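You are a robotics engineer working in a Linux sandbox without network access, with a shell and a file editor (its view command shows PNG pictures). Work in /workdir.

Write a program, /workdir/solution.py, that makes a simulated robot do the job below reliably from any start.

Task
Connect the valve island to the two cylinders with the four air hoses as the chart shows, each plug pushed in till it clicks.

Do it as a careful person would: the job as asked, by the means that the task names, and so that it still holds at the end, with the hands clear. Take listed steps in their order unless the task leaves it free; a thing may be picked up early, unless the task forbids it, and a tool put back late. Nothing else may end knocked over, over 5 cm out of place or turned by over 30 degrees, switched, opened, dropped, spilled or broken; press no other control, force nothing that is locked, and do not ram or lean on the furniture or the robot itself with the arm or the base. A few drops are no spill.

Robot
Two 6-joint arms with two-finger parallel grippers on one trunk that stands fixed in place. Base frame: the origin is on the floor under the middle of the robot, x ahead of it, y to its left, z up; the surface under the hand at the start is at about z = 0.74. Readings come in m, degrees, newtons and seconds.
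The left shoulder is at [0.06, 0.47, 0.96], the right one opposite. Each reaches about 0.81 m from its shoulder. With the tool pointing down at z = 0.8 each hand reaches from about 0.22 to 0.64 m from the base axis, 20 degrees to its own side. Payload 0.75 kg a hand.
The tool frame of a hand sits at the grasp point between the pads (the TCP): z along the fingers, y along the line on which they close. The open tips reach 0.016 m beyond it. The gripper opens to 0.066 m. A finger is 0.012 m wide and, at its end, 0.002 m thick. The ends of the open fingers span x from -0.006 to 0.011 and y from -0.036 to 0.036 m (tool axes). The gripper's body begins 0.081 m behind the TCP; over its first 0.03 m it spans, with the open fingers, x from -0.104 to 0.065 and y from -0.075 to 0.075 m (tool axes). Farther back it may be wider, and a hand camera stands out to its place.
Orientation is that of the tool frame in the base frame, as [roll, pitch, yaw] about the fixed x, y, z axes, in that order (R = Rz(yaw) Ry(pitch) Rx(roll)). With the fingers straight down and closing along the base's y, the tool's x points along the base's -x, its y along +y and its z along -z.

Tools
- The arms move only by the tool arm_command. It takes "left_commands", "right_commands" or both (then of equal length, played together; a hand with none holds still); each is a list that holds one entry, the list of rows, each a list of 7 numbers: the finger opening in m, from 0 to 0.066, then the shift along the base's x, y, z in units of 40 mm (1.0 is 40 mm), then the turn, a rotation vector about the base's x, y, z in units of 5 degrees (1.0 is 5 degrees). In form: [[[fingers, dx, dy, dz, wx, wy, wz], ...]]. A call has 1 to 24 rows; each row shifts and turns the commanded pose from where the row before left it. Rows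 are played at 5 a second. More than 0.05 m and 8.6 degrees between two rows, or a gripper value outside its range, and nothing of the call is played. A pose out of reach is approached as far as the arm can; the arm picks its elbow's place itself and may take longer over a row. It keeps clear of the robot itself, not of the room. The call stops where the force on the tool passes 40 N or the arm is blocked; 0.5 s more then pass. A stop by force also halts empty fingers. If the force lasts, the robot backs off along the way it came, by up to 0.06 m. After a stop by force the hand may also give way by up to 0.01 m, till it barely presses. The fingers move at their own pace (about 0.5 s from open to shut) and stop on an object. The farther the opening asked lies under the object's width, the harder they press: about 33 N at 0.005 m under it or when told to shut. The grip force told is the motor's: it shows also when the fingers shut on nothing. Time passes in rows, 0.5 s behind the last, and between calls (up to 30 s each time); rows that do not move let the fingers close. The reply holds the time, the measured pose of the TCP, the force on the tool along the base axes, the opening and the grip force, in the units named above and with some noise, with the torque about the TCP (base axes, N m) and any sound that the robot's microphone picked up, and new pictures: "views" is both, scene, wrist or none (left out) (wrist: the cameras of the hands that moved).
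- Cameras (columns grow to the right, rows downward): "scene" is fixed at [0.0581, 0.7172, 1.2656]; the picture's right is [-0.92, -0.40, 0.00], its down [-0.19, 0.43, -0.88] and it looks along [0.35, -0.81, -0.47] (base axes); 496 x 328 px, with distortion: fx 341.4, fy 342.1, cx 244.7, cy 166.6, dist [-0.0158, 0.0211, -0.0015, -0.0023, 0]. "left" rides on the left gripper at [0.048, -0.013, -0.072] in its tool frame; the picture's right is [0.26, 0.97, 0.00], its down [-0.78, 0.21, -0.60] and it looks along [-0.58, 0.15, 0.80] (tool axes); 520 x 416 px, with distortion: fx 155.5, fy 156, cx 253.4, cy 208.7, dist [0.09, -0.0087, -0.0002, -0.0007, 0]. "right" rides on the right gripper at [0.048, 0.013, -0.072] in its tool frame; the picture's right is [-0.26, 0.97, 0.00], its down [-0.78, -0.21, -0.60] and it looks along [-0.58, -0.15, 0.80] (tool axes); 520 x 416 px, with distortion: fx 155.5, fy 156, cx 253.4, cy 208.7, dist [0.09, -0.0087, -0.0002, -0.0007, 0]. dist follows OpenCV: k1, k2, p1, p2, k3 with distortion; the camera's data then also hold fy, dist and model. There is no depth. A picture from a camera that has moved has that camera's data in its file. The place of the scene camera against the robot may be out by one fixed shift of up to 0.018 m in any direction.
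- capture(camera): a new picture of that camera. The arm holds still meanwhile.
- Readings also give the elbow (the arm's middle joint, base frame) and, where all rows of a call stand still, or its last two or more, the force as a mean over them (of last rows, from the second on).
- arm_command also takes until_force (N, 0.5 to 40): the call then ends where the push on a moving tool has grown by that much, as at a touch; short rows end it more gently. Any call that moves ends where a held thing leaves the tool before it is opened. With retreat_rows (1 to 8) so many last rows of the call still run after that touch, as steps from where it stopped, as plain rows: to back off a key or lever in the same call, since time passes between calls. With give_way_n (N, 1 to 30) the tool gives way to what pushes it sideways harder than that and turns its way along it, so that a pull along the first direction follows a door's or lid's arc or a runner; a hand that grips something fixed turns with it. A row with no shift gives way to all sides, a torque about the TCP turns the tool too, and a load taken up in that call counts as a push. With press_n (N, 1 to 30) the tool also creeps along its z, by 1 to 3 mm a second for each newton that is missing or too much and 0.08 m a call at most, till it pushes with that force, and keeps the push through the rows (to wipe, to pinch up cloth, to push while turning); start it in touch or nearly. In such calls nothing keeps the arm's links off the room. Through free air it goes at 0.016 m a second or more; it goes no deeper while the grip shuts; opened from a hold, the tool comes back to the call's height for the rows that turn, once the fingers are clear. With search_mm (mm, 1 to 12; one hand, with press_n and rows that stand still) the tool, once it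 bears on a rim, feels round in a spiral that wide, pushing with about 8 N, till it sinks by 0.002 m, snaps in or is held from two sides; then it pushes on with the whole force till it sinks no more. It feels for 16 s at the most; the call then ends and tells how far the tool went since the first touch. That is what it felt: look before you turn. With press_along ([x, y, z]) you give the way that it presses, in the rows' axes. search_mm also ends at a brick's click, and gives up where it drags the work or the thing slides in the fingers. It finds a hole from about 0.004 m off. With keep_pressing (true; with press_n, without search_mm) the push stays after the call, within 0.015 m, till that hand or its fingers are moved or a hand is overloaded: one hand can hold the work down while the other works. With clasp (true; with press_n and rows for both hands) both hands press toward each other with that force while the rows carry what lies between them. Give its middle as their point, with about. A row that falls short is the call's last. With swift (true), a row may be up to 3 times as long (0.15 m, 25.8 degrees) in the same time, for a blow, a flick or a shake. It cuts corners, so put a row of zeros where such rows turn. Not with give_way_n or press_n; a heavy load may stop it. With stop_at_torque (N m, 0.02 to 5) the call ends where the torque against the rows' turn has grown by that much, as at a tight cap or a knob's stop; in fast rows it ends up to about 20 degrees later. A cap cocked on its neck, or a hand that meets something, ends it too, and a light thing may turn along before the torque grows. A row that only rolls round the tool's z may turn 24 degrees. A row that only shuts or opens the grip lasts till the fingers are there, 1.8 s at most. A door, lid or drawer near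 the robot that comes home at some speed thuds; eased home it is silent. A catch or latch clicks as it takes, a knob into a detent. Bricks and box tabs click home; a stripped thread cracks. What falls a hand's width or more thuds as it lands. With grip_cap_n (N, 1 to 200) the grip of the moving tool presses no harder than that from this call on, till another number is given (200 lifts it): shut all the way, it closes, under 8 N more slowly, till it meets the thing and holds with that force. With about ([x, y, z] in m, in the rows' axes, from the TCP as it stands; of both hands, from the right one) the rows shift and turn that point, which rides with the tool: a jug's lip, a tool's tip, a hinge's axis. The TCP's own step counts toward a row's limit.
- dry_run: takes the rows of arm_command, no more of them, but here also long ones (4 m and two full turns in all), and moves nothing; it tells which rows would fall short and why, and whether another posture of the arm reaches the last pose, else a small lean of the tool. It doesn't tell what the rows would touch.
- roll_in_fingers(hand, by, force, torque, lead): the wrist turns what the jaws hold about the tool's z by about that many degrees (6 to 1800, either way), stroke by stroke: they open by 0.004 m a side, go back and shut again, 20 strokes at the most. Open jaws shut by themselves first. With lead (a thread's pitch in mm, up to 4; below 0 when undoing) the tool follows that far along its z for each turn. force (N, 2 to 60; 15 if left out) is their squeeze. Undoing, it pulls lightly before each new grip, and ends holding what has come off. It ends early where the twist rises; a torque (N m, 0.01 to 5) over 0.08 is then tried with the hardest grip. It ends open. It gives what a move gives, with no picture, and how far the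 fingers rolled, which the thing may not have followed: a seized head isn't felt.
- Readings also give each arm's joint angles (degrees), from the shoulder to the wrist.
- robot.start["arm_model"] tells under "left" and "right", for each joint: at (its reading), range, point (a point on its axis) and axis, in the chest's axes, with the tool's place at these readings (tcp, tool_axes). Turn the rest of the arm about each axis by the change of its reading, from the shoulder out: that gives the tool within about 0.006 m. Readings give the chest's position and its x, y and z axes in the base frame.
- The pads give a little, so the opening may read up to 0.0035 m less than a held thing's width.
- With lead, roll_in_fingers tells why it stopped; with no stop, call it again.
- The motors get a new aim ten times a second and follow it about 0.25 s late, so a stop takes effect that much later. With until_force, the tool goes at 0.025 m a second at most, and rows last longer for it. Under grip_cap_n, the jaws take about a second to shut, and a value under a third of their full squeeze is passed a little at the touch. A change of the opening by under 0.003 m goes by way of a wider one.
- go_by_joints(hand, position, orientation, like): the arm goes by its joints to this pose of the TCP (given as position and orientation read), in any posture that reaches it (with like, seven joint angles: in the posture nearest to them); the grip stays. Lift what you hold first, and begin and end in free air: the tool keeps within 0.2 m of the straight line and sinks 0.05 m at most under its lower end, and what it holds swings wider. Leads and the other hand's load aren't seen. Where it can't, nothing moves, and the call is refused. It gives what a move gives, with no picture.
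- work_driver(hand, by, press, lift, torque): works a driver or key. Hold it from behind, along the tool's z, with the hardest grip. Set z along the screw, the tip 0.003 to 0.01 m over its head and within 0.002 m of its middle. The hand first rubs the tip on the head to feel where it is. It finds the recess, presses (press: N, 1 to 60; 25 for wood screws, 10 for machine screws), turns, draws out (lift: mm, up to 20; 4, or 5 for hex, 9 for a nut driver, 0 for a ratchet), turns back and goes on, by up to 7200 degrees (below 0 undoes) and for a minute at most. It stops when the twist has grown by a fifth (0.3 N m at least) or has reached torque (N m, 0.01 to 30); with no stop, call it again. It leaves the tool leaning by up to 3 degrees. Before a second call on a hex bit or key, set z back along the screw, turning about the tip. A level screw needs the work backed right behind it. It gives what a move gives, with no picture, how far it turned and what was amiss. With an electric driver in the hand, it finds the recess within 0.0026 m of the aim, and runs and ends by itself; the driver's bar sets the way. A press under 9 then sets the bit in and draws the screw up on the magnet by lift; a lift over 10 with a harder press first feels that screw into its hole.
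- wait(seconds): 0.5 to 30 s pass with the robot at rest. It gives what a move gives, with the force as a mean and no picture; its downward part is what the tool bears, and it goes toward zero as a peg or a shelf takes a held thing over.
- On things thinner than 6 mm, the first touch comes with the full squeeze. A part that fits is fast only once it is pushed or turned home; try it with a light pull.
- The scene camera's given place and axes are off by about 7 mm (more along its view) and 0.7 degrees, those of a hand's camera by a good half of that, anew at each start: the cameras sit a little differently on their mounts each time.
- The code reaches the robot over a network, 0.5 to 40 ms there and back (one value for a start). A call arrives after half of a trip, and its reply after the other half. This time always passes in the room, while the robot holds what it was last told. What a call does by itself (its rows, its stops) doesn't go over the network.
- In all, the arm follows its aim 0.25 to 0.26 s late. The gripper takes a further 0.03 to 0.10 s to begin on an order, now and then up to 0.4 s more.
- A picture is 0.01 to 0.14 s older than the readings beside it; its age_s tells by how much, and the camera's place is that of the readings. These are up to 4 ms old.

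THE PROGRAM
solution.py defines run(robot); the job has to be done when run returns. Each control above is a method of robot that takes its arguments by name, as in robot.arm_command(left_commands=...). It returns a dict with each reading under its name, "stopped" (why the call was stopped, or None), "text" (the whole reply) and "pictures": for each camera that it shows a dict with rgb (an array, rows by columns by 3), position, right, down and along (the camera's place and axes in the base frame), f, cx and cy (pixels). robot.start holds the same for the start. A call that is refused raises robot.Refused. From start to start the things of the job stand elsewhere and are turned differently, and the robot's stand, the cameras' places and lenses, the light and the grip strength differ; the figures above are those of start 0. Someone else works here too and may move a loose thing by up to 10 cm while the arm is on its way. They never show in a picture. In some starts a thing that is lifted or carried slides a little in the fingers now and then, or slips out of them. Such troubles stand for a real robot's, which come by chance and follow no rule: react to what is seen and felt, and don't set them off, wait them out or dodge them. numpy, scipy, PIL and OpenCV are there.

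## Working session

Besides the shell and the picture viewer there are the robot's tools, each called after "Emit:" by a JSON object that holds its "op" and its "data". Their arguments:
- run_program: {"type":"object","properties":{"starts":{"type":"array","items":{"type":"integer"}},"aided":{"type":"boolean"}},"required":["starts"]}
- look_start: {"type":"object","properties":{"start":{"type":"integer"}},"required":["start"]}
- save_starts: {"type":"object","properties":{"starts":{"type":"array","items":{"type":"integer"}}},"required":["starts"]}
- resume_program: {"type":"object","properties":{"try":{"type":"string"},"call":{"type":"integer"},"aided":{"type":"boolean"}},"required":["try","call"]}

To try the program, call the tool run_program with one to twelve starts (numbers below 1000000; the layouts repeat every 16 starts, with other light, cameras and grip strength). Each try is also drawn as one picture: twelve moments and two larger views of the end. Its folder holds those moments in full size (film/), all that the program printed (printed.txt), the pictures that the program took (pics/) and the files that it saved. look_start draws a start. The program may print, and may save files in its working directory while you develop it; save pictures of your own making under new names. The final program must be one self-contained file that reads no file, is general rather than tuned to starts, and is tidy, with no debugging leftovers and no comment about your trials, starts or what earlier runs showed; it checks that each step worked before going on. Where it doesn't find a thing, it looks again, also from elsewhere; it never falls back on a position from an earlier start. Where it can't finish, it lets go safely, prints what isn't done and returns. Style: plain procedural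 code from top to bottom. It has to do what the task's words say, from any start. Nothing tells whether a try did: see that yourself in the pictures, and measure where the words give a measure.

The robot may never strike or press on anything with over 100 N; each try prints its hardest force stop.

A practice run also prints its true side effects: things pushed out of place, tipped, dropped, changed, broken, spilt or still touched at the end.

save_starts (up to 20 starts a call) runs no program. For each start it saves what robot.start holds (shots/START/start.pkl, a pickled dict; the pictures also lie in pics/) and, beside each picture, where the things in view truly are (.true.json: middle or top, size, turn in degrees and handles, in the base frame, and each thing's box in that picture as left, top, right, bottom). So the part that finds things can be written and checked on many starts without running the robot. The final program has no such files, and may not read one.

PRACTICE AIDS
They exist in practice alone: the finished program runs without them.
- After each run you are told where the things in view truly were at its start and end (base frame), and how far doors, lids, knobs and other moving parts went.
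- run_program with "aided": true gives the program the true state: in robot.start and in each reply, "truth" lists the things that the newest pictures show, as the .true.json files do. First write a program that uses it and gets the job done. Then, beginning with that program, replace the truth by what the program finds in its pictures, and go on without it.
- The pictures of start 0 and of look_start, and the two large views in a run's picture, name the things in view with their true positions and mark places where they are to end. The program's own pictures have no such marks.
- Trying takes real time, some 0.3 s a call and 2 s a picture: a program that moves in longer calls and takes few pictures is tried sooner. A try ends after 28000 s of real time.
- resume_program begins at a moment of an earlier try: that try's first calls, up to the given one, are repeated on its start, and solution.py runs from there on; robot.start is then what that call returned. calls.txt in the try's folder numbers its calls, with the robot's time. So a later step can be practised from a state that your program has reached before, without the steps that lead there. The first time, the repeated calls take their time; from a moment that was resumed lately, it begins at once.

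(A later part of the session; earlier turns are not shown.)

View /workdir/v/a.png

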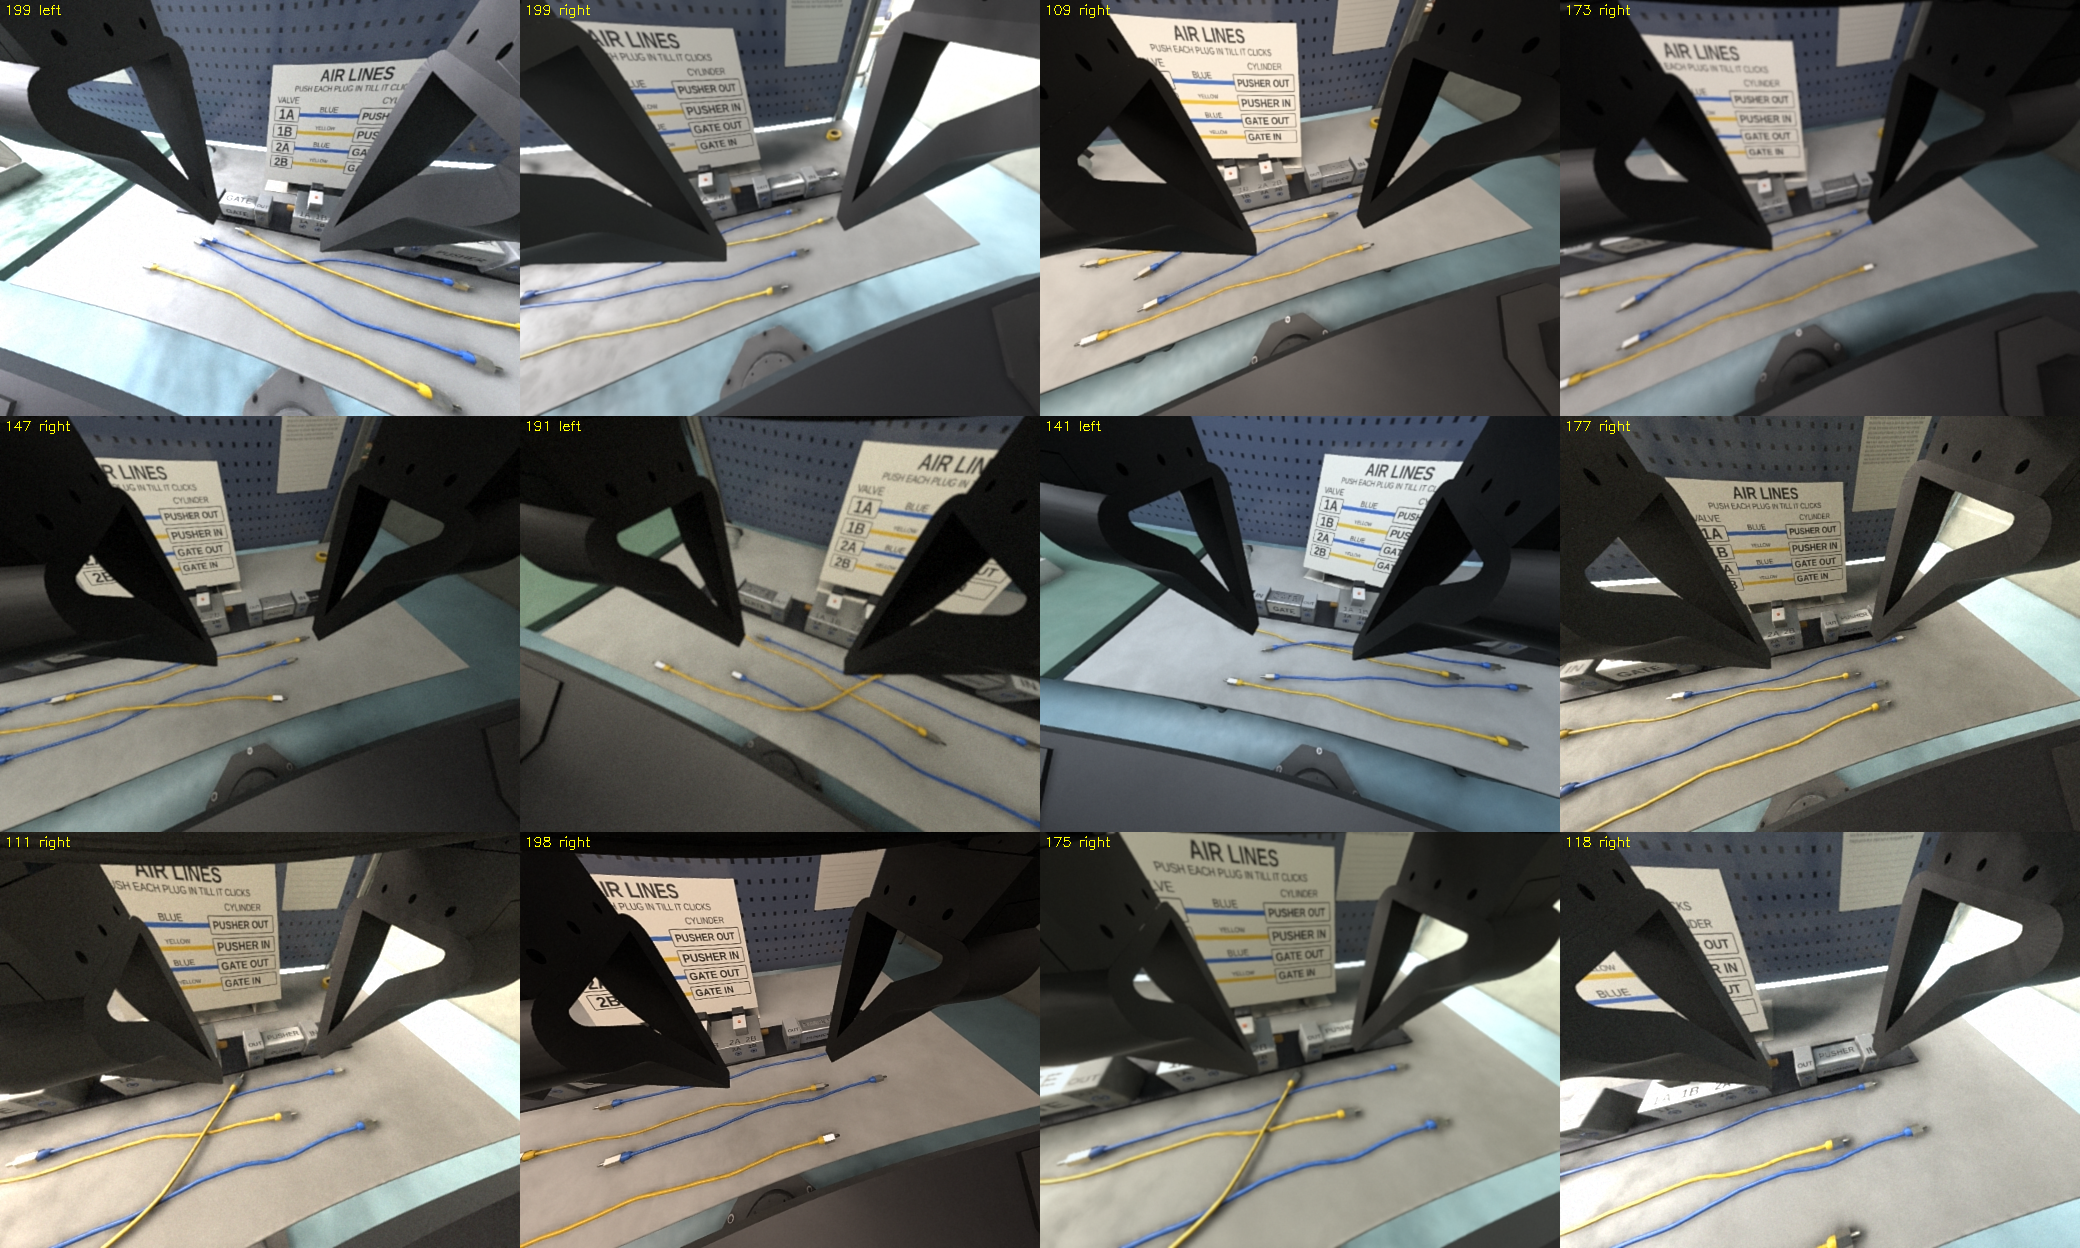

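Emit:
{"op": "run_program", "data": {"starts": [58,199,109,173,147,191,177,111,175,118], "aided": true}}

```text
start 58: the program ran to its end; ended at 917 s after 632 calls; force stops 0; side effects: none; picture: runs/035_start58/film.png
truly, at the start (base frame, m): blue hose middle [0.447, -0.05, 0.744]; hose plug middle [0.444, 0.24, 0.748], turned 0.0 degrees; hose plug middle [0.449, -0.34, 0.748], turned -180.0 degrees; yellow hose middle [0.482, 0.174, 0.744]; hose plug middle [0.479, 0.464, 0.748], turned 1.0 degrees; hose plug middle [0.486, -0.116, 0.748], turned -179.0 degrees; blue hose middle [0.35, 0.02, 0.745]; hose plug middle [0.263, 0.288, 0.748], turned 33.0 degrees; hose plug middle [0.371, -0.267, 0.748], turned -178.0 degrees; yellow hose middle [0.337, 0.092, 0.744]; hose plug middle [0.367, 0.381, 0.748], turned -6.0 degrees; hose plug middle [0.311, -0.197, 0.748], turned 175.0 degrees
truly, at the end (base frame, m): blue hose middle [0.364, -0.004, 0.761]; hose plug middle [0.503, 0.116, 0.788], turned -90.0 degrees; hose plug middle [0.505, -0.13, 0.788], turned -89.0 degrees; yellow hose middle [0.397, 0.187, 0.76]; hose plug middle [0.505, 0.38, 0.788], turned -90.0 degrees; hose plug middle [0.505, -0.016, 0.788], turned -90.0 degrees; blue hose middle [0.361, 0.127, 0.763]; hose plug middle [0.505, 0.23, 0.788], turned -91.0 degrees; hose plug middle [0.505, 0.024, 0.788], turned -89.0 degrees; yellow hose middle [0.381, -0.103, 0.767]; hose plug middle [0.505, 0.076, 0.788], turned -90.0 degrees; hose plug middle [0.505, -0.28, 0.788], turned -90.0 degrees
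Setback: the plug slipped out of the fingers
Setback: the plug slipped out of the fingers
All eight plugs have clicked in.
calls 578 real 1561 s

start 199: the program ran to its end; ended at 987 s after 657 calls; force stops 0; side effects: none; picture: runs/035_start199/film.png
truly, at the start (base frame, m): blue hose middle [0.451, 0.077, 0.744]; hose plug middle [0.44, 0.364, 0.748], turned -7.0 degrees; hose plug middle [0.476, -0.21, 0.748], turned 179.0 degrees; yellow hose middle [0.435, -0.002, 0.746]; hose plug middle [0.486, 0.283, 0.748], turned -9.0 degrees; hose plug middle [0.423, -0.291, 0.748], turned 179.0 degrees; blue hose middle [0.374, 0.104, 0.744]; hose plug middle [0.427, 0.389, 0.748], turned -13.0 degrees; hose plug middle [0.352, -0.184, 0.748], turned 180.0 degrees; yellow hose middle [0.316, 0.183, 0.744]; hose plug middle [0.342, 0.472, 0.748], turned -3.0 degrees; hose plug middle [0.289, -0.106, 0.748], turned 175.0 degrees
truly, at the end (base frame, m): blue hose middle [0.362, 0.136, 0.761]; hose plug middle [0.505, 0.23, 0.788], turned -91.0 degrees; hose plug middle [0.505, 0.024, 0.788], turned -89.0 degrees; yellow hose middle [0.394, 0.183, 0.764]; hose plug middle [0.505, 0.38, 0.788], turned -90.0 degrees; hose plug middle [0.505, -0.016, 0.788], turned -91.0 degrees; blue hose middle [0.373, -0.024, 0.759]; hose plug middle [0.505, 0.116, 0.788], turned -90.0 degrees; hose plug middle [0.505, -0.13, 0.788], turned -88.0 degrees; yellow hose middle [0.382, -0.103, 0.767]; hose plug middle [0.505, 0.076, 0.788], turned -90.0 degrees; hose plug middle [0.505, -0.28, 0.788], turned -90.0 degrees
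Setback: a plug was no longer where it had been seen
Setback: a plug was no longer where it had been seen
Setback: a plug was no longer where it had been seen
Setback: a plug was no longer where it had been seen
Setback: the plug sat badly in the fingers
Setback: the plug sat badly in the fingers
All eight plugs have clicked in.
calls 600 real 1740 s

start 109: the program ran to its end; ended at 758 s after 513 calls; force stops 2, the hardest at 40 N; side effects: none; picture: runs/035_start109/film.png
truly, at the start (base frame, m): blue hose middle [0.459, -0.063, 0.745]; hose plug middle [0.403, 0.219, 0.748], turned 24.0 degrees; hose plug middle [0.474, -0.352, 0.748], turned -177.0 degrees; yellow hose middle [0.439, 0.039, 0.744]; hose plug middle [0.459, 0.329, 0.748], turned -2.0 degrees; hose plug middle [0.427, -0.251, 0.748], turned 178.0 degrees; blue hose middle [0.38, -0.095, 0.744]; hose plug middle [0.329, 0.191, 0.748], turned 10.0 degrees; hose plug middle [0.43, -0.38, 0.748], turned -170.0 degrees; yellow hose middle [0.307, -0.015, 0.744]; hose plug middle [0.303, 0.275, 0.748], turned 1.0 degrees; hose plug middle [0.311, -0.305, 0.748], turned -179.0 degrees
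truly, at the end (base frame, m): blue hose middle [0.395, -0.071, 0.76]; hose plug middle [0.504, 0.016, 0.788], turned -92.0 degrees; hose plug middle [0.505, -0.23, 0.788], turned -90.0 degrees; yellow hose middle [0.394, 0.073, 0.764]; hose plug middle [0.505, 0.279, 0.788], turned -88.0 degrees; hose plug middle [0.505, -0.116, 0.788], turned -90.0 degrees; blue hose middle [0.362, 0.026, 0.762]; hose plug middle [0.505, 0.13, 0.788], turned -91.0 degrees; hose plug middle [0.505, -0.076, 0.788], turned -90.0 degrees; yellow hose middle [0.382, -0.203, 0.764]; hose plug middle [0.505, -0.024, 0.788], turned -90.0 degrees; hose plug middle [0.505, -0.38, 0.788], turned -90.0 degrees
All eight plugs have clicked in.
calls 469 real 1332 s

start 173: the program ran to its end; ended at 716 s after 476 calls; force stops 0; side effects: none; picture: runs/035_start173/film.png
truly, at the start (base frame, m): blue hose middle [0.459, -0.063, 0.745]; hose plug middle [0.403, 0.219, 0.748], turned 24.0 degrees; hose plug middle [0.474, -0.352, 0.748], turned -177.0 degrees; yellow hose middle [0.439, 0.039, 0.744]; hose plug middle [0.459, 0.329, 0.748], turned -2.0 degrees; hose plug middle [0.427, -0.251, 0.748], turned 178.0 degrees; blue hose middle [0.38, -0.095, 0.744]; hose plug middle [0.329, 0.191, 0.748], turned 10.0 degrees; hose plug middle [0.43, -0.38, 0.748], turned -170.0 degrees; yellow hose middle [0.307, -0.015, 0.744]; hose plug middle [0.303, 0.275, 0.748], turned 1.0 degrees; hose plug middle [0.311, -0.305, 0.748], turned -179.0 degrees
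truly, at the end (base frame, m): blue hose middle [0.397, -0.082, 0.76]; hose plug middle [0.505, 0.016, 0.788], turned -91.0 degrees; hose plug middle [0.505, -0.23, 0.788], turned -89.0 degrees; yellow hose middle [0.394, 0.075, 0.764]; hose plug middle [0.505, 0.28, 0.788], turned -89.0 degrees; hose plug middle [0.505, -0.116, 0.788], turned -90.0 degrees; blue hose middle [0.362, 0.025, 0.762]; hose plug middle [0.505, 0.13, 0.788], turned -91.0 degrees; hose plug middle [0.505, -0.076, 0.788], turned -90.0 degrees; yellow hose middle [0.382, -0.202, 0.764]; hose plug middle [0.505, -0.024, 0.788], turned -90.0 degrees; hose plug middle [0.505, -0.38, 0.788], turned -90.0 degrees
solution.py:479: RuntimeWarning: Mean of empty slice.
  return {"colour": colour, "pose": pose(values), "boot": support[~metal].mean(), "metal": support[metal].mean(),
  ret = ret.dtype.type(ret / rcount)
All eight plugs have clicked in.
calls 431 real 1289 s

start 147: the program ran to its end; ended at 722 s after 503 calls; force stops 0; side effects: none; picture: runs/035_start147/film.png
truly, at the start (base frame, m): blue hose middle [0.443, 0.142, 0.744]; hose plug middle [0.441, 0.432, 0.748], turned 1.0 degrees; hose plug middle [0.443, -0.149, 0.748], turned -180.0 degrees; yellow hose middle [0.431, 0.035, 0.744]; hose plug middle [0.433, 0.325, 0.748], turned 0.0 degrees; hose plug middle [0.432, -0.255, 0.748], turned -180.0 degrees; blue hose middle [0.36, 0.097, 0.744]; hose plug middle [0.348, 0.386, 0.748], turned 0.0 degrees; hose plug middle [0.375, -0.193, 0.748], turned -177.0 degrees; yellow hose middle [0.357, 0.153, 0.746]; hose plug middle [0.405, 0.439, 0.748], turned -10.0 degrees; hose plug middle [0.295, -0.13, 0.748], turned 163.0 degrees
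truly, at the end (base frame, m): blue hose middle [0.366, -0.011, 0.76]; hose plug middle [0.505, 0.116, 0.788], turned -90.0 degrees; hose plug middle [0.505, -0.13, 0.788], turned -89.0 degrees; yellow hose middle [0.393, 0.178, 0.767]; hose plug middle [0.505, 0.38, 0.788], turned -90.0 degrees; hose plug middle [0.505, -0.016, 0.788], turned -90.0 degrees; blue hose middle [0.361, 0.129, 0.762]; hose plug middle [0.505, 0.23, 0.788], turned -91.0 degrees; hose plug middle [0.505, 0.024, 0.788], turned -89.0 degrees; yellow hose middle [0.381, -0.101, 0.77]; hose plug middle [0.505, 0.076, 0.788], turned -90.0 degrees; hose plug middle [0.505, -0.28, 0.788], turned -90.0 degrees
All eight plugs have clicked in.
calls 452 real 1260 s

start 191: the program ran to its end; ended at 914 s after 637 calls; force stops 0; side effects: none; picture: runs/035_start191/film.png
truly, at the start (base frame, m): blue hose middle [0.4, -0.089, 0.744]; hose plug middle [0.399, 0.201, 0.748], turned 0.0 degrees; hose plug middle [0.402, -0.38, 0.748], turned -180.0 degrees; yellow hose middle [0.368, 0.074, 0.744]; hose plug middle [0.399, 0.362, 0.748], turned -6.0 degrees; hose plug middle [0.337, -0.214, 0.748], turned 174.0 degrees; blue hose middle [0.281, -0.083, 0.744]; hose plug middle [0.282, 0.207, 0.748], turned 0.0 degrees; hose plug middle [0.282, -0.373, 0.748], turned -179.0 degrees; yellow hose middle [0.284, 0.105, 0.746]; hose plug middle [0.238, 0.383, 0.748], turned -1.0 degrees; hose plug middle [0.434, -0.127, 0.748], turned -132.0 degrees
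truly, at the end (base frame, m): blue hose middle [0.317, -0.072, 0.76]; hose plug middle [0.455, 0.066, 0.788], turned -90.0 degrees; hose plug middle [0.455, -0.18, 0.788], turned -89.0 degrees; yellow hose middle [0.336, -0.135, 0.77]; hose plug middle [0.455, 0.026, 0.787], turned -90.0 degrees; hose plug middle [0.455, -0.33, 0.788], turned -91.0 degrees; blue hose middle [0.312, 0.077, 0.762]; hose plug middle [0.455, 0.18, 0.788], turned -92.0 degrees; yellow hose middle [0.347, 0.126, 0.77]; hose plug middle [0.455, 0.33, 0.788], turned -90.0 degrees; hose plug middle [0.455, -0.066, 0.788], turned -89.0 degrees
Setback: the plug slipped out of the fingers
Setback: the plug slipped out of the fingers
Setback: the plug sat badly in the fingers
Setback: the plug sat badly in the fingers
All eight plugs have clicked in.
calls 551 real 1676 s

start 177: the program ran to its end; ended at 732 s after 498 calls; force stops 0; side effects: none; picture: runs/035_start177/film.png
truly, at the start (base frame, m): blue hose middle [0.411, -0.099, 0.744]; hose plug middle [0.409, 0.19, 0.748], turned -5.0 degrees; hose plug middle [0.432, -0.388, 0.748], turned -175.0 degrees; yellow hose middle [0.374, 0.083, 0.744]; hose plug middle [0.394, 0.372, 0.748], turned -5.0 degrees; hose plug middle [0.357, -0.206, 0.748], turned 176.0 degrees; blue hose middle [0.311, 0.024, 0.744]; hose plug middle [0.302, 0.314, 0.748], turned 2.0 degrees; hose plug middle [0.32, -0.266, 0.748], turned -178.0 degrees; yellow hose middle [0.258, 0.041, 0.744]; hose plug middle [0.238, 0.33, 0.748], turned 4.0 degrees; hose plug middle [0.277, -0.249, 0.748], turned -176.0 degrees
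truly, at the end (base frame, m): blue hose middle [0.316, -0.065, 0.76]; hose plug middle [0.455, 0.066, 0.788], turned -90.0 degrees; hose plug middle [0.455, -0.18, 0.788], turned -89.0 degrees; yellow hose middle [0.344, 0.13, 0.766]; hose plug middle [0.455, 0.33, 0.788], turned -90.0 degrees; hose plug middle [0.455, -0.066, 0.788], turned -90.0 degrees; blue hose middle [0.312, 0.078, 0.763]; hose plug middle [0.455, 0.18, 0.788], turned -90.0 degrees; hose plug middle [0.455, -0.026, 0.788], turned -90.0 degrees; yellow hose middle [0.33, -0.151, 0.77]; hose plug middle [0.455, 0.026, 0.788], turned -90.0 degrees; hose plug middle [0.455, -0.33, 0.788], turned -91.0 degrees
Setback: the plug sat badly in the fingers
All eight plugs have clicked in.
calls 447 real 1322 s

start 111: the program ran to its end; ended at 846 s after 578 calls; force stops 0; side effects: none; picture: runs/035_start111/film.png
truly, at the start (base frame, m): blue hose middle [0.4, -0.089, 0.744]; hose plug middle [0.399, 0.201, 0.748], turned 0.0 degrees; hose plug middle [0.402, -0.379, 0.748], turned -180.0 degrees; yellow hose middle [0.368, 0.074, 0.744]; hose plug middle [0.399, 0.363, 0.748], turned -6.0 degrees; hose plug middle [0.337, -0.214, 0.748], turned 174.0 degrees; blue hose middle [0.281, -0.083, 0.744]; hose plug middle [0.282, 0.207, 0.748], turned 0.0 degrees; hose plug middle [0.282, -0.373, 0.748], turned -179.0 degrees; yellow hose middle [0.284, 0.105, 0.746]; hose plug middle [0.238, 0.383, 0.748], turned -1.0 degrees; hose plug middle [0.434, -0.127, 0.748], turned -132.0 degrees
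truly, at the end (base frame, m): blue hose middle [0.318, -0.074, 0.76]; hose plug middle [0.455, 0.066, 0.788], turned -90.0 degrees; hose plug middle [0.455, -0.18, 0.788], turned -90.0 degrees; yellow hose middle [0.335, -0.134, 0.77]; hose plug middle [0.455, -0.33, 0.788], turned -91.0 degrees; blue hose middle [0.312, 0.081, 0.762]; hose plug middle [0.455, 0.18, 0.788], turned -91.0 degrees; hose plug middle [0.455, -0.026, 0.788], turned -90.0 degrees; yellow hose middle [0.345, 0.133, 0.77]; hose plug middle [0.455, 0.33, 0.788], turned -90.0 degrees; hose plug middle [0.455, -0.066, 0.788], turned -89.0 degrees
Setback: a plug was no longer where it had been seen
All eight plugs have clicked in.
calls 508 real 1560 s

start 175: the program ran to its end; ended at 673 s after 445 calls; force stops 1, the hardest at 41 N; side effects: none; picture: runs/035_start175/film.png
truly, at the start (base frame, m): blue hose middle [0.4, -0.089, 0.744]; hose plug middle [0.399, 0.201, 0.748], turned 0.0 degrees; hose plug middle [0.402, -0.379, 0.748], turned -180.0 degrees; yellow hose middle [0.368, 0.074, 0.744]; hose plug middle [0.399, 0.363, 0.748], turned -6.0 degrees; hose plug middle [0.337, -0.214, 0.748], turned 174.0 degrees; blue hose middle [0.281, -0.083, 0.744]; hose plug middle [0.282, 0.207, 0.748], turned 0.0 degrees; hose plug middle [0.282, -0.373, 0.748], turned -179.0 degrees; yellow hose middle [0.284, 0.105, 0.746]; hose plug middle [0.238, 0.383, 0.748], turned -1.0 degrees; hose plug middle [0.434, -0.127, 0.748], turned -132.0 degrees; air line chart middle [0.749, -0.097, 0.898], turned -88.0 degrees
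truly, at the end (base frame, m): blue hose middle [0.395, -0.089, 0.744]; hose plug middle [0.399, 0.201, 0.748], turned -4.0 degrees; hose plug middle [0.402, -0.378, 0.748], turned -180.0 degrees; yellow hose middle [0.269, -0.11, 0.751]; hose plug middle [0.455, 0.026, 0.788], turned -91.0 degrees; hose plug middle [0.246, -0.371, 0.748], turned -168.0 degrees; blue hose middle [0.305, 0.147, 0.751]; hose plug middle [0.3, 0.422, 0.748], turned -9.0 degrees; hose plug middle [0.455, -0.026, 0.787], turned -89.0 degrees; yellow hose middle [0.1, 0.138, 0.084]
Setback: a plug was no longer where it had been seen
Setback: the plug slipped out of the fingers
Setback: a plug was no longer where it had been seen
Setback: the fingers missed the plug
Setback: the plug slipped out of the fingers
Setback: a plug was no longer where it had been seen
Setback: a plug was no longer where it had been seen
Setback: the fingers missed the plug
Setback: the fingers missed the plug
Setback: a plug was no longer where it had been seen
Not connected: GATE IN, GATE OUT, 1A, 2B, PUSHER OUT, PUSHER IN
calls 363 real 1230 s

start 118: the program ran to its end; ended at 722 s after 494 calls; force stops 0; side effects: none; picture: runs/035_start118/film.png
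truly, at the start (base frame, m): blue hose middle [0.429, -0.027, 0.744]; hose plug middle [0.428, 0.263, 0.748], turned 0.0 degrees; hose plug middle [0.431, -0.317, 0.748], turned -180.0 degrees; yellow hose middle [0.354, 0.076, 0.744]; hose plug middle [0.367, 0.365, 0.748], turned -2.0 degrees; hose plug middle [0.342, -0.214, 0.748], turned 177.0 degrees; blue hose middle [0.321, -0.08, 0.744]; hose plug middle [0.314, 0.21, 0.748], turned 1.0 degrees; hose plug middle [0.328, -0.37, 0.748], turned -179.0 degrees; yellow hose middle [0.24, 0.099, 0.744]; hose plug middle [0.244, 0.389, 0.748], turned -1.0 degrees; hose plug middle [0.237, -0.191, 0.748], turned 179.0 degrees; air line chart middle [0.726, 0.107, 0.898], turned -91.0 degrees
truly, at the end (base frame, m): blue hose middle [0.316, -0.055, 0.76]; yellow hose middle [0.343, 0.13, 0.767]; hose plug middle [0.455, 0.33, 0.788], turned -90.0 degrees; hose plug middle [0.455, -0.066, 0.788], turned -90.0 degrees; blue hose middle [0.311, 0.079, 0.763]; hose plug middle [0.455, 0.18, 0.788], turned -90.0 degrees; yellow hose middle [0.33, -0.153, 0.769]; hose plug middle [0.455, -0.33, 0.788], turned -90.0 degrees
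All eight plugs have clicked in.
calls 443 real 1274 s
```

```bash
cd /workdir; grep -v -E "lower|creep|push|  rig" runs/035_start175/trace.txt | cut -c1-210 | head -150; ls runs/035_start175/*.png
```

```text
[1] left eye [ 46.2 -10.5 -73.3] 0.952 rig [-149.   169.4  194.1] 0.988 4.62
[1] right eye [ 53.9  14.7 -76. ] 0.874 rig [-132.2 -173.2  193.5] 0.981 2.43
[6] right take yellow [-128.7 -207.2    7.7] -102 lean 0 room [30. 30.] berth -0.13 0.207
[14]   down [-1.9 -2.2  1.7] F[-1 -1  2] seen z 7.2 dip 3
[15]   grasped [1.3 0.  9.9] off [-1.4 -2.4  1.9] 0.0166
[18]       left sees b(-78 193 7.7 y91 q2.5 m0.6) b(-192 202 7.4 y88 q2.5 m0.5) y(-230 370 10.3 y90 q2.3 m0.6) y(-105 155 7.8 y79 q2.1 m0.5) y(102 73 7.7 y-26 q1.8 m0.4) y(78 109 7.9 y90 q1.7 m0.2) y(-156 -24 7
[19]       left sees b(-201 201 7.7 y88 q2.5 m0.7) y(-241 377 7.5 y86 q2.3 m0.7) y(70 98 7.9 y97 q2.0 m0.4) y(94 59 7.5 y-8 q1.6 m0.3) y(-170 -19 7.9 y60 q0.9 m0.2)
[20]       left sees b(-90 198 7.6 y89 q2.5 m0.7) y(-120 156 7.8 y79 q2.3 m0.5)
[20]   drawn 0.41 y(-120 156 7.8 y79 q2.3 m0.5) [array([30. , 25.2])]
[30] stopped: stopped in row 2 (right hand): the force on the tool passed its limit at 41 N (the readings are from after the stop); the commanded pose is now the measured one
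[36]       left sees b(-74 198 7.6 y90 q2.5 m0.6) b(-191 212 7.7 y90 q2.3 m0.5) y(-101 159 7.4 y78 q2.5 m0.7)
[36] left take yellow [-101.   159.4    7.4] 78.3 lean 0 room [30.  24.4] berth -0.11 0.159
[37]       left sees y(-97 163 8.0 y77 q2.7 m0.8)
[48]   down [-0.6  0.4 -0. ] F[ 2 -1  0] seen z 8.0 dip 6
[49]   grasped [-1.9 -0.  10.1] off [-0.7 -0.3  0.3] 0.0166
[52] left held [-1.9 -0.  10.1] tilt 12.8 yaw 0.4 roll 3 boot 0.75 metal 0.84 tip 1.50 w 16.6 reach 14.7
[52]  try 1B 0 -0.3 error [0. 0. 0.] roll -5
[56]   seen [-7.6 -3.6 10.9] TRUE [459.   -3.   11.3] yaw 0 pitch 3
[66]    seat [11.8 -0.7  0.1] F[-27  11   0]
[67] RESULT 1B
[72]       left sees b(-210 195 7.7 y85 q2.6 m0.6) y(-252 366 7.5 y87 q1.9 m0.6)
[74]       left sees b(-201 197 7.6 y85 q2.6 m0.7) y(-242 363 7.4 y87 q2.4 m0.7) y(70 102 10.0 y80 q2.1 m0.5) y(97 58 7.6 y-12 q1.6 m0.3) y(-119 -13 7.7 y44 q1.1 m0.0)
[75]       left sees b(-90 198 7.7 y88 q2.6 m0.7) y(-41 -4 7.8 y77 q1.7 m0.3)
[76]       left sees b(-189 199 7.8 y84 q2.6 m0.8) y(-228 354 10.6 y87 q2.3 m0.7)
[76] left take blue [-189.3  199.3    7.8] 84.8 lean 0 room [30. 30.] berth -0.15 0.199
[77]       left sees b(-186 203 7.0 y85 q2.6 m0.8)
[87]   down [-0.1  0.4  1.3] F[ 0 -1  1] seen z 7.0 dip 4
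[88]   grasped [-1.8 -0.  10.3] off [-0.3 -0.2  1.3] 0.0166
[91]   drawn 0.41 b(-182 -162 7.8 y-91 q2.1 m0.5) [array([30.,  9.])]
[104] right take blue [-190.2 -161.6   11.2] -95.1 lean 0 room [30.   8.6] berth -0.15 0.162
[114]   down [ 0.2  0.3 -1.1] F[-2 -4 -1] seen z 10.5 dip 3
[115]   grasped [24.2 -0.   5. ] off [ 0.5  0.8 -1.1] 0.0046
[131] FAILED a plug was no longer where it had been seen
[138]       left sees b(-181 410 7.6 y85 q2.5 m0.6) y(-252 367 7.6 y86 q1.6 m0.4)
[140]       left sees b(-90 198 7.6 y89 q2.5 m0.6) y(-40 -1 7.7 y76 q1.5 m0.3)
[141]       left sees b(-77 196 7.6 y90 q2.5 m0.6) b(-163 397 10.3 y88 q2.3 m0.6) y(-52 -139 7.9 y-23 q2.4 m0.4) y(57 91 7.9 y-141 q1.8 m0.3) y(96 81 7.7 y-23 q1.8 m0.6) y(-186 -32 7.9 y107 q1.7 m0.1) y(-159 -5
[143]   drawn 0.41 b(-132 -150 7.7 y-91 q2.2 m0.3) [array([30., 30.])]
[145] right take blue [-148.7 -158.1    7.5] -82.5 lean 0 room [30. 30.] berth -0.15 0.158
[154]   down [0.6 0.6 2.7] F[-2 -2  2] seen z 5.6 dip 0
[155]   grasped [-1.9 -0.  10.9] off [0.8 0.7 2.9] 0.0166
[156] FAILED the plug slipped out of the fingers
[157] stopped: stopped in row 2 (right hand): the held thing left the tool; the commanded pose is now the measured one
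[165]       left sees b(-77 196 7.6 y90 q2.5 m0.6) b(-163 398 10.1 y88 q2.3 m0.7) y(-52 -138 7.9 y-23 q2.5 m0.6) y(92 84 7.7 y-14 q1.7 m0.5) y(80 118 7.9 y64 q1.7 m0.3) y(-177 -67 10.0 y-81 q1.1 m0.2)
[166]   drawn 0.41 b(-131 -152 7.8 y-90 q2.2 m0.3) [array([30., 30.])]
[169] right take blue [-151.2 -161.     7.6] -91.5 lean 0 room [30. 30.] berth -0.15 0.161
[170] FAILED a plug was no longer where it had been seen
[179]       left sees b(-181 408 7.5 y86 q2.6 m0.6) y(-251 367 7.7 y87 q2.2 m0.6)
[180]       left sees b(-179 400 10.4 y84 q2.3 m0.6) y(-250 364 10.8 y89 q2.3 m0.4)
[180] left take yellow [-250.6  364.4   10.8] 89.4 lean -8 room [ 8.5 30. ] berth -0.14 0.364
[181]       left sees y(-248 367 4.7 y86 q2.5 m0.7)
[185]   down [-2.3  2.2  9.2] F[ 1 -1  3] seen z 4.7 dip 6
[186]   grasped [27.5 -0.   5.9] off [-2.   2.4  9.4] 0
[186] FAILED the fingers missed the plug
[195]       left sees b(-182 409 7.5 y85 q2.5 m0.6)
[197]       left sees b(-108 176 7.8 y77 q1.8 m0.4)
[198]       left sees b(-196 407 7.6 y86 q2.7 m0.7)
[199]       left sees b(-174 402 10.5 y84 q2.5 m0.7) y(-243 367 7.5 y86 q2.2 m0.7) y(74 100 9.8 y68 q2.1 m0.6) y(96 57 7.6 y-7 q1.6 m0.3) y(-170 -24 7.8 y176 q1.2 m0.3) y(-135 -10 7.7 y100 q1.1 m0.0)
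[200]   drawn 0.41 b(-143 -158 7.8 y-84 q2.3 m0.5) [array([30., 30.])]
[202] right take blue [-151.8 -160.5    7.6] -91.5 lean 0 room [30. 30.] berth -0.15 0.161
[212]   down [1.  1.8 0.9] F[1 2 2] seen z 7.5 dip -0
[213]   grasped [-3.  -0.  11.2] off [1.3 1.7 1. ] 0.0166
[216] right held [-4.  -0.2 11.2] tilt 18.7 yaw -0.2 roll 1 boot 0.83 metal 0.59 tip 0.80 w 16.6 reach 21.8
[216]  try 2A 0 -0.3 error [0. 0. 0.] roll 0
[220]   seen [-8.1  0.6  7.2] TRUE [458.    1.4   7.3] yaw 1 pitch 3
[230]    seat [13.4 -0.1  0.3] F[-25  -9  -1]
[231] RESULT 2A
[236]       left sees b(-185 428 10.4 y80 q2.5 m0.7)
[238]       left sees b(-91 198 7.6 y90 q2.5 m0.6) y(-40 -3 7.8 y78 q1.8 m0.3) y(-95 -3 7.8 y99 q0.9 m0.3)
[239]       left sees b(-178 423 10.6 y80 q2.5 m0.7) y(-247 383 7.5 y82 q2.4 m0.7) y(70 98 7.8 y96 q1.9 m0.3) y(-181 -1 7.7 y-164 q1.7 m0.3) y(-190 24 7.8 y139 q1.7 m0.1) y(-122 -31 10.6 y-54 q1.4 m0.4) y(-121 
[240]       left sees b(-182 427 7.9 y79 q2.1 m0.3) y(-258 387 7.8 y81 q2.1 m0.5)
[240] left take yellow [-258.2  387.2    7.8] 81.8 lean -20 room [30. 30.] berth -0.14 0.387
[241]       left sees y(-250 385 10.7 y83 q2.6 m0.7)
[250]   down [-0.8 -0.1 -2.8] F[ 2 -2 -4] seen z 10.7 dip 10
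[251]   grasped [-1.3 -0.  13.8] off [-0.8  0.2 -1.7] 0.0145
[253] stopped: stopped in row 4 (left hand): the held thing left the tool; the commanded pose is now the measured one
[253] FAILED the plug slipped out of the fingers
[262]       left sees b(-185 424 10.1 y79 q2.6 m0.8)
[264]       left sees b(-177 419 10.4 y79 q2.4 m0.8) b(-137 -11 7.7 y66 q1.5 m0.4) y(-140 8 7.9 y21 q2.2 m0.5) y(65 105 9.6 y95 q2.0 m0.4) y(-163 9 7.9 y40 q1.6 m0.3) y(-196 5 7.9 y66 q1.4 m0.3)
[265]       left sees b(-93 4 7.8 y106 q1.6 m0.4) b(-91 -40 7.9 y-129 q1.0 m0.1) y(-116 22 10.6 y9 q2.2 m0.7) y(-1 45 9.9 y161 q2.0 m0.5) y(-166 9 7.8 y-138 q1.6 m0.2) y(-175 24 7.5 y61 q1.5 m0.3) y(-113 44 7.8
[266]       left sees b(-66 192 7.9 y79 q2.0 m0.6) b(-89 6 7.9 y86 q1.8 m0.4) b(-73 -34 7.7 y-72 q1.3 m0.1) b(-110 -22 10.7 y-112 q1.0 m0.0) y(-118 26 10.7 y8 q2.0 m0.5) y(-8 33 7.7 y-178 q1.8 m0.5) y(49 37 7.7
[266] left take yellow [-118.6   26.6   10.7] 8.54 lean 0 room [ 8.5 18.2] berth -0.12 0.15
[267]       left sees y(-119 10 4.8 y-50 q1.7 m0.3) y(-173 23 12.4 y-179 q1.5 m0.1)
[267] FAILED a plug was no longer where it had been seen
[276]       left sees b(-90 198 7.7 y85 q2.6 m0.7) y(-25 -25 7.9 y-5 q2.0 m0.3) y(-123 -15 7.8 y157 q1.3 m0.3) y(-51 -1 9.1 y37 q1.2 m0.2) y(-76 -6 7.8 y57 q0.9 m0.1)
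[277]       left sees b(-77 196 7.5 y85 q2.6 m0.7) b(-166 414 10.4 y82 q2.3 m0.7) b(-111 -21 7.8 y127 q1.7 m0.1) b(-92 -31 7.7 y94 q1.6 m0.3) b(-105 -68 7.8 y-154 q1.2 m0.1) b(-124 -41 7.7 y-129 q1.1 m0.0) y(-1
[278]       left sees b(-75 191 7.7 y87 q2.4 m0.5) b(-167 406 10.4 y79 q2.3 m0.7) y(3 2 11.6 y-3 q2.2 m0.5) y(107 75 7.6 y-23 q1.9 m0.6) y(84 112 10.3 y67 q1.9 m0.3) y(-131 7 11.2 y-17 q1.6 m0.3) y(-194 -12 7.8
[279]       left sees b(-105 183 7.6 y75 q2.2 m0.3)
[280]       left sees b(-198 425 7.6 y79 q2.7 m0.8)
[281]       left sees b(-90 198 7.7 y85 q2.6 m0.7) y(-40 -4 7.8 y78 q1.7 m0.3)
[282]       left sees b(-177 419 10.4 y79 q2.5 m0.8) b(-86 194 7.8 y84 q2.1 m0.5) b(-135 -14 7.6 y75 q1.4 m0.3) y(-140 10 7.8 y20 q2.2 m0.5) y(71 99 7.9 y93 q2.0 m0.4) y(-163 9 7.8 y36 q1.6 m0.3) y(93 60 7.6 y-
[283]       left sees b(-95 3 10.8 y92 q1.6 m0.4) b(-79 -35 10.0 y-71 q1.4 m0.3) y(-116 22 10.7 y9 q2.1 m0.7) y(10 52 7.6 y157 q1.8 m0.4) y(-177 17 7.8 y-170 q1.5 m0.3) y(-176 28 7.9 y71 q1.4 m0.3) y(47 56 7.9 
[284]       left sees b(-65 192 7.7 y79 q2.0 m0.6) b(-97 2 7.7 y123 q1.7 m0.3) b(-66 -30 7.8 y-23 q1.3 m0.2) b(-108 -23 10.7 y-111 q1.0 m0.0) y(-118 26 10.7 y8 q1.9 m0.5) y(48 36 7.6 y-1 q1.9 m0.5) y(-5 30 7.7 
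[284] left take yellow [-118.8   26.5   10.7] 8.43 lean 0 room [ 8.6 18.6] berth -0.12 0.15
[285]       left sees b(-98 4 -0.7 y124 q1.5 m0.4) b(-77 -37 5.7 y-68 q1.1 m0.3) y(-118 9 6.9 y-55 q1.6 m0.2) y(-172 26 11.4 y170 q1.4 m0.1) y(-147 43 15.3 y102 q1.1 m0.0)
[285] FAILED a plug was no longer where it had been seen
[294]       left sees b(-184 426 7.5 y79 q2.5 m0.7)
[296]       left sees b(-76 197 7.5 y85 q2.6 m0.7) b(-166 415 10.2 y82 q2.1 m0.5) b(-111 -24 7.7 y131 q1.8 m0.2) b(-93 -30 7.8 y97 q1.6 m0.3) b(-58 -45 7.8 y20 q1.1 m0.1) b(-124 -40 7.7 y-133 q1.1 m0.0) y(-133 
[297]       left sees b(-75 191 7.7 y87 q2.5 m0.5) b(-167 406 10.4 y80 q2.3 m0.7) y(108 74 7.7 y-21 q1.9 m0.6) y(74 67 10.5 y-97 q1.8 m0.4) y(85 112 10.4 y70 q1.8 m0.3) y(-129 9 10.9 y-9 q1.7 m0.3) y(-150 13 7.
[298]       left sees b(-107 182 7.7 y74 q1.9 m0.3)
[299]       left sees b(-198 425 7.7 y79 q2.6 m0.7)
[300]       left sees b(-89 198 7.8 y84 q2.7 m0.7) y(-40 -6 7.8 y78 q1.8 m0.3)
[301]       left sees b(-177 419 10.4 y79 q2.5 m0.8) b(-131 -14 7.7 y72 q1.3 m0.3) y(-139 10 7.8 y20 q2.2 m0.5) y(71 99 7.9 y95 q1.9 m0.3) y(-162 10 7.9 y39 q1.7 m0.3) y(-229 -12 7.8 y176 q1.3 m0.1) y(-194 8 7.
[302]       left sees b(-94 3 7.8 y107 q1.5 m0.4) b(-89 -43 7.9 y-118 q1.0 m0.1) y(-116 22 10.6 y9 q2.1 m0.7) y(10 53 7.8 y155 q1.9 m0.4) y(-174 25 7.8 y171 q1.6 m0.1) y(-165 8 7.8 y-1 q1.4 m0.4) y(-101 46 7.8 
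[303]       left sees b(-65 194 7.5 y85 q2.1 m0.7) b(-89 6 7.8 y86 q1.7 m0.4) b(-77 -35 7.8 y-88 q1.3 m0.3) b(-110 -21 10.6 y-113 q1.0 m0.0) y(-118 24 10.5 y9 q2.1 m0.6) y(49 37 7.5 y0 q1.9 m0.5) y(-10 27 7.6 y
[303] left take yellow [-118.    24.2   10.5] 9.93 lean 0 room [ 8.5 16.4] berth -0.12 0.15
[304]       left sees b(-88 -33 16.8 y-69 q1.3 m0.4) y(-113 26 3.8 y9 q2.2 m0.8) y(-177 21 1.2 y-171 q1.4 m0.1) y(-147 44 13.4 y103 q1.2 m0.0)
[313]   down [-0.4 -0.9  2.7] F[ 1 -3 -2] seen z 3.8 dip 12
[314]   grasped [24.6  0.   3.8] off [-0.1 -1.   2.9] 0
[314] FAILED the fingers missed the plug
[323]       left sees b(-186 416 10.1 y80 q2.6 m0.7)
[325]       left sees b(-76 191 7.8 y86 q2.5 m0.5) b(-169 398 10.7 y80 q2.2 m0.7) y(75 68 10.5 y-90 q2.0 m0.5) y(-132 -3 7.7 y-14 q2.0 m0.3) y(105 75 10.0 y-3 q1.8 m0.6) y(86 110 7.9 y83 q1.7 m0.3) y(-199 -1 7.
[326]       left sees b(-107 181 7.7 y74 q2.0 m0.3)
[327]       left sees b(-200 417 7.6 y80 q2.7 m0.7)
[328]       left sees b(-89 198 7.8 y84 q2.6 m0.7) y(-39 -5 7.8 y79 q1.7 m0.3)
[329]       left sees b(-178 415 7.7 y81 q2.4 m0.6) b(-129 -41 7.9 y-33 q1.3 m0.4) y(68 103 10.6 y87 q2.0 m0.4) y(-164 16 11.1 y95 q1.8 m0.1) y(-203 3 7.8 y76 q1.4 m0.2) y(-206 -2 7.9 y157 q1.3 m0.1) y(-130 1 7
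[330]       left sees b(-90 198 7.8 y84 q2.7 m0.7) y(-41 2 10.4 y74 q1.7 m0.3)
[331]       left sees b(-76 196 7.5 y86 q2.6 m0.7) b(-167 407 10.4 y82 q2.3 m0.7) b(-105 -24 7.8 y111 q1.7 m0.2) b(-106 -48 7.8 y157 q1.4 m0.2) b(-121 -48 7.7 y-124 q1.1 m0.0) b(-63 -45 7.8 y31 q1.1 m0.1) y(-13
[332]       left sees b(-65 189 7.7 y78 q2.1 m0.6) b(6 -25 11.7 y164 q2.0 m0.4) b(-103 -3 7.7 y141 q1.9 m0.4) b(-77 -6 7.8 y86 q1.2 m0.2) y(-117 19 7.7 y23 q2.1 m0.5) y(3 41 11.4 y147 q1.9 m0.4) y(-169 17 8.0 y
[333]       left sees b(-93 0 7.8 y110 q1.5 m0.3) b(-63 -7 7.8 y75 q1.0 m0.0) y(-119 19 7.5 y8 q2.1 m0.4) y(49 44 7.5 y0 q1.7 m0.4) y(-180 16 7.8 y-174 q1.4 m0.1) y(-118 41 7.8 y49 q1.1 m0.0)
[333] left take yellow [-119.3   19.4    7.5] 8.77 lean 0 room [ 9.7 17.1] berth -0.12 0.15
[334]       left sees y(-116 18 2.7 y4 q2.1 m0.5) y(-108 32 1.4 y9 q1.5 m0.5) y(-172 17 3.3 y-172 q1.4 m0.1)
[340]   down [ 0.1 -4.4  8.4] F[ 0 -2  4] seen z 2.7 dip 16
[341]   grasped [25.8  0.   3.5] off [ 1.2 -4.5  8.6] 0
[341] FAILED the fingers missed the plug
[350]       left sees b(-107 181 7.7 y74 q1.9 m0.3)
[351]       left sees b(-201 416 7.7 y80 q2.7 m0.7)
[352]       left sees b(-89 198 7.7 y84 q2.6 m0.7) y(-39 -6 7.9 y78 q1.7 m0.3)
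[353]       left sees b(-180 410 10.3 y80 q2.5 m0.8) b(-129 -42 7.9 y-33 q1.4 m0.4) y(70 100 7.9 y99 q1.9 m0.4) y(94 60 7.7 y-8 q1.6 m0.4)
[354]       left sees b(-90 198 7.8 y84 q2.7 m0.7)
[355]       left sees b(-76 196 7.5 y85 q2.6 m0.7) b(-168 406 10.3 y82 q2.3 m0.7) b(-105 -25 7.7 y111 q1.8 m0.1) b(-93 -35 7.8 y100 q1.5 m0.3) b(-64 -48 7.8 y34 q1.1 m0.2) b(-127 -48 7.8 y-142 q0.9 m0.0) y(54 9
[356]       left sees b(-75 191 7.7 y86 q2.5 m0.6) b(-169 397 10.5 y80 q2.2 m0.7) y(17 -3 7.7 y-8 q2.0 m0.7) y(85 111 10.1 y67 q1.9 m0.3) y(110 73 7.8 y-19 q1.8 m0.6)
[357]       left sees b(-17 2 10.7 y7 q2.0 m0.3) b(-98 26 8.0 y84 q1.4 m0.4) b(-107 -4 7.9 y178 q1.1 m0.1) y(-11 62 7.9 y-2 q2.1 m0.3)
[357] FAILED a plug was no longer where it had been seen
runs/035_start175/film.png
runs/035_start175/s_071_1B.png
runs/035_start175/s_137_fail.png
runs/035_start175/s_164_fail.png
runs/035_start175/s_178_fail.png
runs/035_start175/s_194_fail.png
runs/035_start175/s_235_2A.png
runs/035_start175/s_261_fail.png
runs/035_start175/s_275_fail.png
runs/035_start175/s_293_fail.png
runs/035_start175/s_322_fail.png
runs/035_start175/s_349_fail.png
runs/035_start175/s_363_fail.png
```

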